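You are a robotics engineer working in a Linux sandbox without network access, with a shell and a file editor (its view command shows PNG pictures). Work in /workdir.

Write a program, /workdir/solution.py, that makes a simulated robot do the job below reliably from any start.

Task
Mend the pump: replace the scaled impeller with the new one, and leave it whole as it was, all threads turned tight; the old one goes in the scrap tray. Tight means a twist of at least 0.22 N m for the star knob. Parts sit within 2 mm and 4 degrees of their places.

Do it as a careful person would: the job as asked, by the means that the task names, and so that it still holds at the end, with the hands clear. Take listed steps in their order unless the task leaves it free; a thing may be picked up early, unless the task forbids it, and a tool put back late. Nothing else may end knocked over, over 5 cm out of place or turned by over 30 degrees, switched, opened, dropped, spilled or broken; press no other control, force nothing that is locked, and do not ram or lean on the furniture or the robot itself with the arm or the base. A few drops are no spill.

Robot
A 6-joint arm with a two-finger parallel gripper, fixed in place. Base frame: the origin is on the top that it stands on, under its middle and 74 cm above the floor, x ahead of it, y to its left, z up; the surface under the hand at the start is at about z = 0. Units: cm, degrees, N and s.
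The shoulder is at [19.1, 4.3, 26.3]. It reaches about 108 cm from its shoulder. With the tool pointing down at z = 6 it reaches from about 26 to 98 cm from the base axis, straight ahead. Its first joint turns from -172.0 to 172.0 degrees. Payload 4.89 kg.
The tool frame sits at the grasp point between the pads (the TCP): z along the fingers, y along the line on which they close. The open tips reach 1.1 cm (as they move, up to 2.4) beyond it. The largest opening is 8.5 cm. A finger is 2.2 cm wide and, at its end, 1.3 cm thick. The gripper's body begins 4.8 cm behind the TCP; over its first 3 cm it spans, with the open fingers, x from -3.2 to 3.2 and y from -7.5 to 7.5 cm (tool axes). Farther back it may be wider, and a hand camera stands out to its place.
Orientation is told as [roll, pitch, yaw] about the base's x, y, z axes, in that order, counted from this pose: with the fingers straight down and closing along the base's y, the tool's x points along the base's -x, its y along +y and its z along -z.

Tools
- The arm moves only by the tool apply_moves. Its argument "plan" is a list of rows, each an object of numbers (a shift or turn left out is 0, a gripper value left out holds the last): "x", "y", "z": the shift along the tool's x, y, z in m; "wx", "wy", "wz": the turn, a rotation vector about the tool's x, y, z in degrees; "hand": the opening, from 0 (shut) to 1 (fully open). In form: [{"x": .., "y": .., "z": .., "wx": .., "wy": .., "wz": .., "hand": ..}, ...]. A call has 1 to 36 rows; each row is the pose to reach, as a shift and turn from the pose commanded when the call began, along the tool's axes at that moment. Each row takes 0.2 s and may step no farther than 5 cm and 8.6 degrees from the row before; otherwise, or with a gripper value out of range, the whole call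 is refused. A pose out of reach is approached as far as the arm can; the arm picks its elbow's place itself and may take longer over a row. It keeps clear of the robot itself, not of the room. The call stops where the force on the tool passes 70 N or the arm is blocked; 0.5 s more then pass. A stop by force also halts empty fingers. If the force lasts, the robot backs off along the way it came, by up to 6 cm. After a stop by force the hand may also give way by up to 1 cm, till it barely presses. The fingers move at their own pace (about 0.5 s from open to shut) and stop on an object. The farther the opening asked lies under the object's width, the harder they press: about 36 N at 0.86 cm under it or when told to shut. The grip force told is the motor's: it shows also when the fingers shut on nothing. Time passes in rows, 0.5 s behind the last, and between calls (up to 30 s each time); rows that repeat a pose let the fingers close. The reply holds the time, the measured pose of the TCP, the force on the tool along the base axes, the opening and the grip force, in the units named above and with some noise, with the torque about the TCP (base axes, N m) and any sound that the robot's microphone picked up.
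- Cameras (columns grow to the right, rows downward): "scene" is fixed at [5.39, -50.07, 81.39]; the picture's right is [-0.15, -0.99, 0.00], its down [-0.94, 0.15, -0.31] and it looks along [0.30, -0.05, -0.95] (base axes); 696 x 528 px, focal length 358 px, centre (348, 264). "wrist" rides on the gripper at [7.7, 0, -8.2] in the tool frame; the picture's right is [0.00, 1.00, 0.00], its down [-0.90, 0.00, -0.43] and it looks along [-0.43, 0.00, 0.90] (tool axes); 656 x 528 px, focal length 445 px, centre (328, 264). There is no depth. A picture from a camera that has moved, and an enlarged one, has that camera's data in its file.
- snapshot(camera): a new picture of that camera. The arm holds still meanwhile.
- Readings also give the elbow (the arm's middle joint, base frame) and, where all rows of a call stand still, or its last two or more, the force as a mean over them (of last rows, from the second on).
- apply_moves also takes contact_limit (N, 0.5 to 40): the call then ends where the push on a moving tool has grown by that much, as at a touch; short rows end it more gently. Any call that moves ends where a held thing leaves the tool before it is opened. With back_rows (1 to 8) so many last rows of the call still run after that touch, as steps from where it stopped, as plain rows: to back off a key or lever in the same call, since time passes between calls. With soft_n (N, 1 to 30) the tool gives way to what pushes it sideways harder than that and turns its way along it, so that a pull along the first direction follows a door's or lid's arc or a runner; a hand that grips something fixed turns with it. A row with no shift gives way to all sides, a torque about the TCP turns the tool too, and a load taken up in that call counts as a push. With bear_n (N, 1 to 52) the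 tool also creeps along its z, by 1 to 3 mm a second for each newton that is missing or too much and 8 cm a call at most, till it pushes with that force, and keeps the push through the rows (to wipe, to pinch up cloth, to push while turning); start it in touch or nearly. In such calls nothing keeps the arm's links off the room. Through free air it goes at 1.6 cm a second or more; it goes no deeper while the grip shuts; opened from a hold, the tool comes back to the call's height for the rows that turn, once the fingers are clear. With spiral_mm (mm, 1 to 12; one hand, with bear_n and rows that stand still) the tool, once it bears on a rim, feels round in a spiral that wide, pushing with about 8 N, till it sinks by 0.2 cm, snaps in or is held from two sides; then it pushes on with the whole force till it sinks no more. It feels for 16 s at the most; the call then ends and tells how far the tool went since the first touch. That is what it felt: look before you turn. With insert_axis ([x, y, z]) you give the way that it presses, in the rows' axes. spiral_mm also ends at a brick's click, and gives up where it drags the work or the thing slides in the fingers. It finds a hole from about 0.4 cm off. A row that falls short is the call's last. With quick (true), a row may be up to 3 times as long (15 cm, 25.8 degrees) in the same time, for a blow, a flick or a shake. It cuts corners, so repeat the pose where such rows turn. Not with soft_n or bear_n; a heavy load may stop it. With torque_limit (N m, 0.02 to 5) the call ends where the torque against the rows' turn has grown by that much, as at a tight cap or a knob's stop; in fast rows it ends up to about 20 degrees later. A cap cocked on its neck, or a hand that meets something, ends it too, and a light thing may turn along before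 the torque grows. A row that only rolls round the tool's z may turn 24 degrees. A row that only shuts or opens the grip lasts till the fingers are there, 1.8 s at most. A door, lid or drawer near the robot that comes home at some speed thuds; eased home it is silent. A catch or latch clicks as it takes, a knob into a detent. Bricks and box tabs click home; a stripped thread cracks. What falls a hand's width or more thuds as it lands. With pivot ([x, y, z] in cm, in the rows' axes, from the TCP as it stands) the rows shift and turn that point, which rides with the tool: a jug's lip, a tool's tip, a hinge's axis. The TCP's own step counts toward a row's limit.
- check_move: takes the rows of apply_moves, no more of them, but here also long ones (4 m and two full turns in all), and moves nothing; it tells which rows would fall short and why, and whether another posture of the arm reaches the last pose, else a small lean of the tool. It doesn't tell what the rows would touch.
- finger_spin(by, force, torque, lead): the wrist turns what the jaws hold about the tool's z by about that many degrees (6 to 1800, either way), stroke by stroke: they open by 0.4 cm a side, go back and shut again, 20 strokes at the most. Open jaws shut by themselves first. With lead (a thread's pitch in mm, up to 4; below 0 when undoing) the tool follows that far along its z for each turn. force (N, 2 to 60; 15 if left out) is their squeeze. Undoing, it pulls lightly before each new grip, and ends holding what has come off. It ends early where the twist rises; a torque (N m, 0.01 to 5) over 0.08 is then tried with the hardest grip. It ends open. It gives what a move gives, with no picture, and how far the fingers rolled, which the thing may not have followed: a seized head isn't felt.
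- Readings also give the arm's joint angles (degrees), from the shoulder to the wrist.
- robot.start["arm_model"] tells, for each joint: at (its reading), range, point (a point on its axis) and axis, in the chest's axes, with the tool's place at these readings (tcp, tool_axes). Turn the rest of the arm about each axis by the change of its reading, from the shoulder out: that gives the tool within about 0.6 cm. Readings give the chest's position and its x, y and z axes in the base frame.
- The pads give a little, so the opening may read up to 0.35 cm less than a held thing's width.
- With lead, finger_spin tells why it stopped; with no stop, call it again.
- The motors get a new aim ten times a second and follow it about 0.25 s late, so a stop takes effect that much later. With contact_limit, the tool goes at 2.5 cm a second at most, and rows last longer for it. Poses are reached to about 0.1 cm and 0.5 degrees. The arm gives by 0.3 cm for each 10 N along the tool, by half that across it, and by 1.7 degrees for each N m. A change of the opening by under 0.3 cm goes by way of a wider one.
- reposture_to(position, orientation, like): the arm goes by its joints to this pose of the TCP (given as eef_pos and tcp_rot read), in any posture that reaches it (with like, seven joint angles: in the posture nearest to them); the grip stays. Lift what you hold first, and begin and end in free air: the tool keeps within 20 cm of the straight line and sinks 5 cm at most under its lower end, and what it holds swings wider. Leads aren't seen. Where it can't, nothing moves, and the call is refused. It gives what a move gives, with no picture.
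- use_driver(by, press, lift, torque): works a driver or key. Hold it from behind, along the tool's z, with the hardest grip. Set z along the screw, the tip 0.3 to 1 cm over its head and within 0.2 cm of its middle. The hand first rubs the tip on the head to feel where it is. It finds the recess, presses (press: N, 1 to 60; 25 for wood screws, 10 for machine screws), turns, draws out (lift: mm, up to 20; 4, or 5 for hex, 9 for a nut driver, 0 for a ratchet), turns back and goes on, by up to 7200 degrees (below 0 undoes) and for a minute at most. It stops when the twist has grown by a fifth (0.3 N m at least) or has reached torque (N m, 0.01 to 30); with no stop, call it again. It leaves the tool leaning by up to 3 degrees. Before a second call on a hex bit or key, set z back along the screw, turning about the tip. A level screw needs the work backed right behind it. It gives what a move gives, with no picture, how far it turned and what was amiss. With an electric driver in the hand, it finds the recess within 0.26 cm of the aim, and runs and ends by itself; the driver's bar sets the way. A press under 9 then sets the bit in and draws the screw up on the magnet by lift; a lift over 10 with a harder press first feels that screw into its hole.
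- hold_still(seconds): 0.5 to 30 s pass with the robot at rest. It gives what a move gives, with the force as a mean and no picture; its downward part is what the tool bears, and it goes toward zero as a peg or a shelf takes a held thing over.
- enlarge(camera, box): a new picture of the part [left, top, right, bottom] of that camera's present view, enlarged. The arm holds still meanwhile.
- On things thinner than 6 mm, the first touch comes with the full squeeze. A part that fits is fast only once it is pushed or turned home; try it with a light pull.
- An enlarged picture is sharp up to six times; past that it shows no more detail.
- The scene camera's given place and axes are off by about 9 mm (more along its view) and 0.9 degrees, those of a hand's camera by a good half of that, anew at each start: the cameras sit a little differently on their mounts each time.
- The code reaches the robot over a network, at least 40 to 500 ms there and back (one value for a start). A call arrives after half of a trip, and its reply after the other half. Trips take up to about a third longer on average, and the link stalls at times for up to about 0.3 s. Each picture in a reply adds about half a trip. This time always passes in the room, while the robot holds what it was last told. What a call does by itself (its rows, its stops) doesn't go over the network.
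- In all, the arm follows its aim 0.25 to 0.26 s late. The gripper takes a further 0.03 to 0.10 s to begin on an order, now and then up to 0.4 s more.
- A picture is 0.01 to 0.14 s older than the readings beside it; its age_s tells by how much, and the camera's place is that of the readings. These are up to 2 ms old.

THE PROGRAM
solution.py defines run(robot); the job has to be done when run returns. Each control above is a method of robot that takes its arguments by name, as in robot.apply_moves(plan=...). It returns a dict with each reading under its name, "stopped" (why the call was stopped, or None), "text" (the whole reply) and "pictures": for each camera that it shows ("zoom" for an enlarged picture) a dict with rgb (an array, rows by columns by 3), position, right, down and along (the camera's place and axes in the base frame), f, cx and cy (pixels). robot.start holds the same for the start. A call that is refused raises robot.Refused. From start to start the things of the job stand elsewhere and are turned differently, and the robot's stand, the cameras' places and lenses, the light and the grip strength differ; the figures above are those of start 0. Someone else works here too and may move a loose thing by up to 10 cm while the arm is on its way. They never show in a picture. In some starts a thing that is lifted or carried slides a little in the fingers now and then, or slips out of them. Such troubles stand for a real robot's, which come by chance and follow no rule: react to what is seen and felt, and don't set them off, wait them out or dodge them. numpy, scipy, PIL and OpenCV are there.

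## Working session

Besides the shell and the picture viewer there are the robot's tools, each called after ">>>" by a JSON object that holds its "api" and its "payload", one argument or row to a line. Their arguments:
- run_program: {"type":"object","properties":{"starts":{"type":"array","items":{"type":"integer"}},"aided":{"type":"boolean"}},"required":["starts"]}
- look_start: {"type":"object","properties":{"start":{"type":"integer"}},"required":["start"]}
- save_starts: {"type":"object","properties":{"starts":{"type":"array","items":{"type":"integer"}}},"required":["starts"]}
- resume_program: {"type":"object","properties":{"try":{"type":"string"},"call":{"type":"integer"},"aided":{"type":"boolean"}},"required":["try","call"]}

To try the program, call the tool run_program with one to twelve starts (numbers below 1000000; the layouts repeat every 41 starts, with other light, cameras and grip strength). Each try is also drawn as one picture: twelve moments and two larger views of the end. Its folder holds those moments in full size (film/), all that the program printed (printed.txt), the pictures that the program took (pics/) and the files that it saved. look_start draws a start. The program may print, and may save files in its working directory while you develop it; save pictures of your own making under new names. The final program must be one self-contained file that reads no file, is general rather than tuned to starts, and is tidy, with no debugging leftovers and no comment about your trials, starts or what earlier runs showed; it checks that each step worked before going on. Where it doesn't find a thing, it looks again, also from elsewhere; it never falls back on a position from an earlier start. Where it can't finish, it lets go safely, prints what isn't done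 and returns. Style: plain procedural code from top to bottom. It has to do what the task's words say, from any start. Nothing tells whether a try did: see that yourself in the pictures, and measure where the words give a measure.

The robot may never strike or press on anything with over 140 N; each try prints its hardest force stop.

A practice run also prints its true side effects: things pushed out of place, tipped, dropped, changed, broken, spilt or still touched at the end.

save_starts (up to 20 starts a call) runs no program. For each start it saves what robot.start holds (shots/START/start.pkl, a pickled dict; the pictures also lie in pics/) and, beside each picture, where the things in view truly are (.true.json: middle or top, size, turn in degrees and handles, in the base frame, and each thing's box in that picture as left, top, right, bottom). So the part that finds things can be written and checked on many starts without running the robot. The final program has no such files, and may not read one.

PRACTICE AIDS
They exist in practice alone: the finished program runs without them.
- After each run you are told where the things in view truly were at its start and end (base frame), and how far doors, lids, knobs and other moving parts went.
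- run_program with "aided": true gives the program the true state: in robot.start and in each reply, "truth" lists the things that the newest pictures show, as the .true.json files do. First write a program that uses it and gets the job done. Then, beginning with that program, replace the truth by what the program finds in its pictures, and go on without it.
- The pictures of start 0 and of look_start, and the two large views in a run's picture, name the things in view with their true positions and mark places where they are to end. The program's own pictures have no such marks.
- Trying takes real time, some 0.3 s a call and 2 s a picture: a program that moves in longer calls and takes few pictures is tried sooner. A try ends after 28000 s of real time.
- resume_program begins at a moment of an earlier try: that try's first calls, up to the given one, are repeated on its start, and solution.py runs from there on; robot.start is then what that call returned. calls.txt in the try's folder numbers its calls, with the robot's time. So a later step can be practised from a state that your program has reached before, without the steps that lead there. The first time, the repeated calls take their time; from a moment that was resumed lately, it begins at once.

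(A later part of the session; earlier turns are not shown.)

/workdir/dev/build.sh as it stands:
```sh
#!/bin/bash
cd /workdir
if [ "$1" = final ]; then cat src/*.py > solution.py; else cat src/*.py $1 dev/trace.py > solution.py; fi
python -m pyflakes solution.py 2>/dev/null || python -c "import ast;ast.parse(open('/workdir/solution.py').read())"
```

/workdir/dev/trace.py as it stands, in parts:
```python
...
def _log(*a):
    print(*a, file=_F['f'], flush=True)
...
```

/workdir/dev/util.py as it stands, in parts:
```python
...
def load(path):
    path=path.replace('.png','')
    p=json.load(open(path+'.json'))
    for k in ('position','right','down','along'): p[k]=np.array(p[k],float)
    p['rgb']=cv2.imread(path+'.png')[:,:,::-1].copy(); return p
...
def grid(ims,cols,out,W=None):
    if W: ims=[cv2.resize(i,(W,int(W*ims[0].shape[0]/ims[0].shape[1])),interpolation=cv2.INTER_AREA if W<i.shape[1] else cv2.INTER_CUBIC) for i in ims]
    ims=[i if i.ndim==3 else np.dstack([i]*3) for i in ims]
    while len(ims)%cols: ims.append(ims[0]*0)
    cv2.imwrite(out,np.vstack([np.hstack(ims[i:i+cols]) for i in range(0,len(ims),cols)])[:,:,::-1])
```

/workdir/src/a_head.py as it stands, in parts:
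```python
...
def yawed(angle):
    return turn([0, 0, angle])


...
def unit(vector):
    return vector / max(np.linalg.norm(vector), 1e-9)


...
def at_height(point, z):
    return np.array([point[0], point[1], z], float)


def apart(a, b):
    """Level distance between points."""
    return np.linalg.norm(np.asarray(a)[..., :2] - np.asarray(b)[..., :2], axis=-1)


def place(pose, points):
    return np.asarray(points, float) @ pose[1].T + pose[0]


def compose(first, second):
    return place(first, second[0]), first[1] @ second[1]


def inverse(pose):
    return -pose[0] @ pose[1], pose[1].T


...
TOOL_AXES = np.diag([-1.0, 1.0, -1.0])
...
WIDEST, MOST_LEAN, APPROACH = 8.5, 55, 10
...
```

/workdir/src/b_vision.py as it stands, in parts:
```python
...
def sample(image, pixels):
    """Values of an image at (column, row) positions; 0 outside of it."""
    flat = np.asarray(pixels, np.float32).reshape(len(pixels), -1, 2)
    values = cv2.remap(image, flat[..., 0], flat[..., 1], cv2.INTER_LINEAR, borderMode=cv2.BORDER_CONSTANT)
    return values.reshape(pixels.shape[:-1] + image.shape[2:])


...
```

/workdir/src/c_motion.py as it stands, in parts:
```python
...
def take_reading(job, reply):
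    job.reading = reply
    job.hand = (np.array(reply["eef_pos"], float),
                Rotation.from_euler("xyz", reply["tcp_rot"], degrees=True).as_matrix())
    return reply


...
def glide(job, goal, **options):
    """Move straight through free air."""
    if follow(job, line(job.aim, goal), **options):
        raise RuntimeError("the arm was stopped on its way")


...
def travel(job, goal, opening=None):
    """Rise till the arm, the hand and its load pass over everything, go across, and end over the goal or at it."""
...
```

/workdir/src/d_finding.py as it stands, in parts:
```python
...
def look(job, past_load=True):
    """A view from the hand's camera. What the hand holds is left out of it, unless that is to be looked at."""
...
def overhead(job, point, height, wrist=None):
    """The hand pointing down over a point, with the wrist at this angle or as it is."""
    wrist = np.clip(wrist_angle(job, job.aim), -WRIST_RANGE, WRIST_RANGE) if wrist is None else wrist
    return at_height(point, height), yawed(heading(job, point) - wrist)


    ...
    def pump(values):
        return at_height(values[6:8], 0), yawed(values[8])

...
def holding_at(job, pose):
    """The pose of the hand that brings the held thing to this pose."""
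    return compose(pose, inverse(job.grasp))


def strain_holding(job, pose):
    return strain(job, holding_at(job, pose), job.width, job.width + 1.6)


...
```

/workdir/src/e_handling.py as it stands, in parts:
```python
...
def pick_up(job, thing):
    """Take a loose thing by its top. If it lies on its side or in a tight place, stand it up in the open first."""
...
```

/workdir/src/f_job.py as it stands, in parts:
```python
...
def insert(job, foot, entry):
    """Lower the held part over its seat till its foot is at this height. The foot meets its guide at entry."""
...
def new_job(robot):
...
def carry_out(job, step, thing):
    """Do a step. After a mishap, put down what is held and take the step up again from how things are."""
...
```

>>> {"api": "run_program", "payload": {
  "starts": [147,148,149,150,151,152,153,154,155,156,157,158]
}}

```text
start 147: the program ran to its end; ended at 1087 s after 210 calls; force stops 0; side effects: none; picture: runs/024_start147/film.png
truly, at the start (base frame, cm): new impeller middle [70.0, 6.3, 3.5], turned 156.0 degrees; pump cover middle [50.0, 25.5, 13.1], turned 180.0 degrees; star knob middle [56.6, 25.5, 13.3], turned 180.0 degrees; star knob middle [43.4, 25.5, 13.3], turned 180.0 degrees; scaled impeller middle [50.0, 25.5, 9.4], turned 180.0 degrees; pump scrap top [24.3, 27.9, 0.4], turned 146.0 degrees; leaflet middle [59.2, -13.0, 13.3], turned -176.0 degrees
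truly, at the end (base frame, cm): new impeller middle [49.9, 25.5, 9.4], turned 51.0 degrees; pump cover middle [49.9, 25.5, 13.1], turned 180.0 degrees; star knob middle [56.6, 25.5, 13.3], turned -125.0 degrees; star knob middle [43.4, 25.5, 13.3], turned -70.0 degrees; scaled impeller middle [24.1, 27.5, 3.9], turned -120.0 degrees; pump scrap top [24.3, 27.9, 0.4], turned 146.0 degrees
The pump is mended.

start 148: the program ran to its end; ended at 1117 s after 215 calls; force stops 0; side effects: none; picture: runs/024_start148/film.png
truly, at the start (base frame, cm): new impeller middle [54.8, 33.8, 3.5], turned 29.0 degrees; pump cover middle [40.0, 30.5, 13.1], turned 180.0 degrees; star knob middle [46.6, 30.5, 13.3], turned 180.0 degrees; star knob middle [33.4, 30.5, 13.3], turned 180.0 degrees; scaled impeller middle [40.0, 30.5, 9.4], turned 180.0 degrees; pump scrap top [20.6, 31.5, 0.4], turned 121.0 degrees; scrap tray middle [20.6, 31.5, 1.8], turned 121.0 degrees
truly, at the end (base frame, cm): new impeller middle [40.0, 30.4, 9.4], turned -92.0 degrees; pump cover middle [40.1, 30.5, 13.1], turned 180.0 degrees; star knob middle [46.6, 30.5, 13.3], turned -129.0 degrees; star knob middle [33.4, 30.5, 13.3], turned -66.0 degrees; scaled impeller middle [20.1, 31.0, 3.9], turned -112.0 degrees; pump scrap top [20.6, 31.5, 0.4], turned 121.0 degrees; scrap tray middle [20.6, 31.5, 1.8], turned 121.0 degrees
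The pump is mended.

start 149: the program ran to its end; ended at 1045 s after 212 calls; force stops 0; side effects: none; picture: runs/024_start149/film.png
truly, at the start (base frame, cm): new impeller middle [55.9, 13.6, 3.5], turned -71.0 degrees; pump cover middle [50.0, 30.5, 13.1], turned 180.0 degrees; star knob middle [56.6, 30.5, 13.3], turned 180.0 degrees; star knob middle [43.4, 30.5, 13.3], turned 180.0 degrees; scaled impeller middle [50.0, 30.5, 9.4], turned 180.0 degrees; pump scrap top [36.4, 20.3, 0.4], turned -168.0 degrees; scrap tray middle [36.4, 20.3, 1.8], turned -168.0 degrees
truly, at the end (base frame, cm): pump cover middle [50.0, 30.5, 13.1], turned -180.0 degrees; star knob middle [56.6, 30.5, 13.3], turned -119.0 degrees; star knob middle [43.4, 30.5, 13.3], turned 169.0 degrees; scaled impeller middle [35.5, 20.2, 3.9], turned 169.0 degrees; scrap tray middle [36.4, 20.3, 1.8], turned -168.0 degrees; leaflet middle [40.8, -6.1, 13.3], turned 174.0 degrees
The pump is mended.

start 150: the program ran to its end; ended at 1083 s after 216 calls; force stops 0; side effects: none; picture: runs/024_start150/film.png
truly, at the start (base frame, cm): new impeller middle [23.3, -83.0, 3.5], turned 93.0 degrees; pump cover middle [30.5, -65.0, 13.1], turned 90.0 degrees; star knob middle [30.5, -71.6, 13.4], turned 90.0 degrees; star knob middle [30.5, -58.4, 13.4], turned 90.0 degrees; scaled impeller middle [30.5, -65.0, 9.4], turned 90.0 degrees; pump scrap top [26.2, -45.7, 0.4], turned 127.0 degrees; scrap tray middle [26.2, -45.7, 1.8], turned 127.0 degrees
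truly, at the end (base frame, cm): new impeller middle [30.5, -65.0, 9.4], turned 3.0 degrees; pump cover middle [30.5, -65.1, 13.1], turned 90.0 degrees; star knob middle [30.5, -71.6, 13.4], turned 86.0 degrees; star knob middle [30.5, -58.4, 13.4], turned -92.0 degrees; scaled impeller middle [26.3, -45.8, 3.9], turned 90.0 degrees; pump scrap top [26.2, -45.7, 0.4], turned 127.0 degrees; scrap tray middle [26.2, -45.7, 1.8], turned 127.0 degrees
The pump is mended.

start 151: the program ran to its end; ended at 1298 s after 281 calls; force stops 0; side effects: none; picture: runs/024_start151/film.png
truly, at the start (base frame, cm): new impeller middle [34.5, -79.5, 3.5], turned 32.0 degrees; pump cover middle [30.5, -55.0, 13.1], turned 90.0 degrees; star knob middle [30.5, -61.6, 13.4], turned 90.0 degrees; star knob middle [30.5, -48.4, 13.4], turned 90.0 degrees; scaled impeller middle [30.5, -55.0, 9.4], turned 90.0 degrees; pump scrap top [33.7, -38.4, 0.4], turned 161.0 degrees; leaflet middle [-1.0, -58.2, 13.3], turned 91.0 degrees
truly, at the end (base frame, cm): new impeller middle [30.5, -55.0, 9.4], turned -55.0 degrees; pump cover middle [30.5, -55.1, 13.1], turned 90.0 degrees; star knob middle [30.5, -61.6, 13.4], turned -99.0 degrees; scaled impeller middle [33.7, -38.6, 3.9], turned 105.0 degrees; pump scrap top [33.7, -38.4, 0.4], turned 161.0 degrees
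The pump is mended.

start 152: the program ran to its end; ended at 1046 s after 218 calls; force stops 0; side effects: none; picture: runs/024_start152/film.png
truly, at the start (base frame, cm): new impeller middle [53.4, -53.6, 3.5], turned -103.0 degrees; pump cover middle [39.3, -45.6, 13.1], turned 135.0 degrees; star knob middle [43.9, -50.3, 13.3], turned 135.0 degrees; star knob middle [34.6, -40.9, 13.3], turned 135.0 degrees; scaled impeller middle [39.3, -45.6, 9.4], turned 135.0 degrees; pump scrap top [15.1, -35.6, 0.4], turned 113.0 degrees
truly, at the end (base frame, cm): new impeller middle [39.3, -45.5, 9.4], turned -117.0 degrees; pump cover middle [39.3, -45.5, 13.1], turned 135.0 degrees; star knob middle [43.9, -50.3, 13.3], turned 70.0 degrees; star knob middle [34.6, -40.9, 13.3], turned -3.0 degrees; scaled impeller middle [15.4, -35.7, 3.9], turned 31.0 degrees; pump scrap top [15.1, -35.6, 0.4], turned 113.0 degrees; scrap tray middle [15.1, -35.6, 1.8], turned 113.0 degrees
The pump is mended.

start 153: the program ran to its end; ended at 1132 s after 209 calls; force stops 0; side effects: none; picture: runs/024_start153/film.png
truly, at the start (base frame, cm): new impeller middle [61.1, 14.1, 3.5], turned 147.0 degrees; pump cover middle [50.0, 30.5, 13.1], turned -180.0 degrees; star knob middle [56.6, 30.5, 13.3], turned -180.0 degrees; star knob middle [43.4, 30.5, 13.3], turned -180.0 degrees; scaled impeller middle [50.0, 30.5, 9.4], turned 180.0 degrees; pump scrap top [28.4, 35.2, 0.4], turned -170.0 degrees; leaflet middle [42.2, -9.7, 13.3], turned -175.0 degrees
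truly, at the end (base frame, cm): new impeller middle [50.0, 30.4, 9.4], turned 72.0 degrees; pump cover middle [50.0, 30.4, 13.1], turned -180.0 degrees; star knob middle [56.6, 30.5, 13.3], turned 60.0 degrees; star knob middle [43.4, 30.5, 13.3], turned 172.0 degrees; scaled impeller middle [28.5, 35.2, 3.9], turned -165.0 degrees; pump scrap top [28.4, 35.2, 0.4], turned -170.0 degrees; scrap tray middle [28.4, 35.2, 1.8], turned -170.0 degrees
The pump is mended.

start 154: the program ran to its end; ended at 1079 s after 206 calls; force stops 0; side effects: none; picture: runs/024_start154/film.png
truly, at the start (base frame, cm): new impeller middle [76.3, 13.1, 3.5], turned -48.0 degrees; pump cover middle [55.0, 30.5, 13.1], turned 180.0 degrees; star knob middle [61.6, 30.5, 13.3], turned 180.0 degrees; star knob middle [48.4, 30.5, 13.3], turned 180.0 degrees; pump scrap top [37.1, 34.4, 0.4], turned -168.0 degrees; scrap tray middle [37.1, 34.4, 1.8], turned -168.0 degrees
truly, at the end (base frame, cm): new impeller middle [55.0, 30.5, 9.4], turned -123.0 degrees; pump cover middle [55.1, 30.4, 13.1], turned -180.0 degrees; star knob middle [61.6, 30.5, 13.3], turned 121.0 degrees; star knob middle [48.4, 30.5, 13.3], turned 110.0 degrees; scaled impeller middle [37.3, 34.4, 3.9], turned -165.0 degrees; pump scrap top [37.1, 34.4, 0.4], turned -168.0 degrees; scrap tray middle [37.1, 34.4, 1.8], turned -168.0 degrees; leaflet middle [43.3, 3.0, 13.3], turned 177.0 degrees
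The pump is mended.

start 155: the program ran to its end; ended at 1093 s after 233 calls; force stops 0; side effects: none; picture: runs/024_start155/film.png
truly, at the start (base frame, cm): new impeller middle [30.6, -73.1, 3.5], turned -175.0 degrees; pump cover middle [25.5, -60.0, 13.1], turned 90.0 degrees; star knob middle [25.5, -66.6, 13.4], turned 90.0 degrees; star knob middle [25.5, -53.4, 13.4], turned 90.0 degrees; scaled impeller middle [25.5, -60.0, 9.4], turned 90.0 degrees; pump scrap top [21.4, -34.0, 0.4], turned 92.0 degrees; leaflet middle [-10.4, -62.6, 13.3], turned 99.0 degrees; scrap tray middle [21.4, -34.0, 1.8], turned 92.0 degrees
truly, at the end (base frame, cm): new impeller middle [25.6, -60.0, 9.4], turned 93.0 degrees; pump cover middle [25.5, -59.9, 13.1], turned 90.0 degrees; star knob middle [25.5, -66.6, 13.4], turned -36.0 degrees; star knob middle [25.5, -53.4, 13.4], turned 147.0 degrees; scaled impeller middle [21.4, -34.0, 3.9], turned 99.0 degrees; pump scrap top [21.4, -34.0, 0.4], turned 92.0 degrees; scrap tray middle [21.4, -34.0, 1.8], turned 92.0 degrees
The pump is mended.

start 156: the program ran to its end; ended at 1014 s after 202 calls; force stops 0; side effects: none; picture: runs/024_start156/film.png
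truly, at the start (base frame, cm): new impeller middle [80.6, -43.8, 3.5], turned 7.0 degrees; pump cover middle [60.5, -24.4, 13.1], turned 135.0 degrees; star knob middle [65.1, -29.0, 13.3], turned 135.0 degrees; star knob middle [55.8, -19.7, 13.3], turned 135.0 degrees; scaled impeller middle [60.5, -24.4, 9.4], turned 135.0 degrees; pump scrap top [42.2, -12.7, 0.4], turned -42.0 degrees; scrap tray middle [42.2, -12.7, 1.8], turned -42.0 degrees
truly, at the end (base frame, cm): pump cover middle [60.4, -24.3, 13.1], turned 135.0 degrees; star knob middle [65.1, -29.0, 13.3], turned 68.0 degrees; star knob middle [55.8, -19.7, 13.3], turned 131.0 degrees; scaled impeller middle [42.2, -12.7, 3.9], turned 135.0 degrees; pump scrap top [42.2, -12.7, 0.4], turned -42.0 degrees; scrap tray middle [42.2, -12.7, 1.8], turned -42.0 degrees
The pump is mended.

start 157: the program ran to its end; ended at 1010 s after 213 calls; force stops 0; side effects: none; picture: runs/024_start157/film.png
truly, at the start (base frame, cm): new impeller middle [18.4, -82.7, 3.5], turned -177.0 degrees; pump cover middle [30.4, -65.0, 13.1], turned 90.0 degrees; star knob middle [30.4, -71.6, 13.4], turned 90.0 degrees; star knob middle [30.4, -58.4, 13.4], turned 90.0 degrees; scaled impeller middle [30.4, -65.0, 9.4], turned 90.0 degrees; pump scrap top [15.1, -54.2, 0.4], turned 114.0 degrees; scrap tray middle [15.1, -54.2, 1.8], turned 114.0 degrees
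truly, at the end (base frame, cm): new impeller middle [30.4, -65.0, 9.4], turned 108.0 degrees; pump cover middle [30.4, -65.0, 13.1], turned 90.0 degrees; star knob middle [30.4, -71.6, 13.4], turned -95.0 degrees; star knob middle [30.4, -58.4, 13.4], turned 25.0 degrees; scaled impeller middle [14.9, -53.5, 3.9], turned 75.0 degrees; pump scrap top [15.1, -54.2, 0.4], turned 114.0 degrees; scrap tray middle [15.1, -54.2, 1.8], turned 114.0 degrees; leaflet middle [-7.9, -60.8, 13.3], turned 80.0 degrees
The pump is mended.

start 158: the program ran to its end; ended at 1107 s after 241 calls; force stops 0; side effects: none; picture: runs/024_start158/film.png
truly, at the start (base frame, cm): new impeller middle [64.1, 20.7, 3.5], turned -117.0 degrees; pump cover middle [45.0, 20.5, 13.1], turned -180.0 degrees; star knob middle [51.6, 20.5, 13.3], turned -180.0 degrees; star knob middle [38.4, 20.5, 13.3], turned -180.0 degrees; pump scrap top [26.0, 23.8, 0.4], turned -55.0 degrees
truly, at the end (base frame, cm): new impeller middle [64.1, 20.7, 3.5], turned -117.0 degrees; pump cover middle [52.8, 20.5, 12.4], turned 180.0 degrees; star knob middle [72.9, 26.5, 1.4], turned -90.0 degrees; star knob middle [85.1, 22.6, 1.4], turned -90.0 degrees; scaled impeller middle [45.0, 20.5, 9.4], turned -180.0 degrees; pump scrap top [26.0, 23.8, 0.4], turned -55.0 degrees; leaflet middle [50.4, -7.9, 13.3], turned 167.0 degrees
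Stopped, because the cover was not found. Not done: take off the cover; put the scaled impeller in the tray; fit the new impeller; put the cover back; tighten the first knob; tighten the second knob; see that all is in its place.
```

```bash
cd /workdir; dev/E 024 120
```

```text
== 024_start147
== 024_start148
== 024_start149
== 024_start150
== 024_start151
== 024_start152
== 024_start153
== 024_start154
== 024_start155
168: SLIP
171: !scrap RuntimeError('the scaled impeller has slipped out of the fingers')
== 024_start156
== 024_start157
== 024_start158
136: SLIP
140: !put_aside RuntimeError('the cover has slipped out of the fingers')
      5 189: !put_aside RuntimeError('the cover was not found')
```

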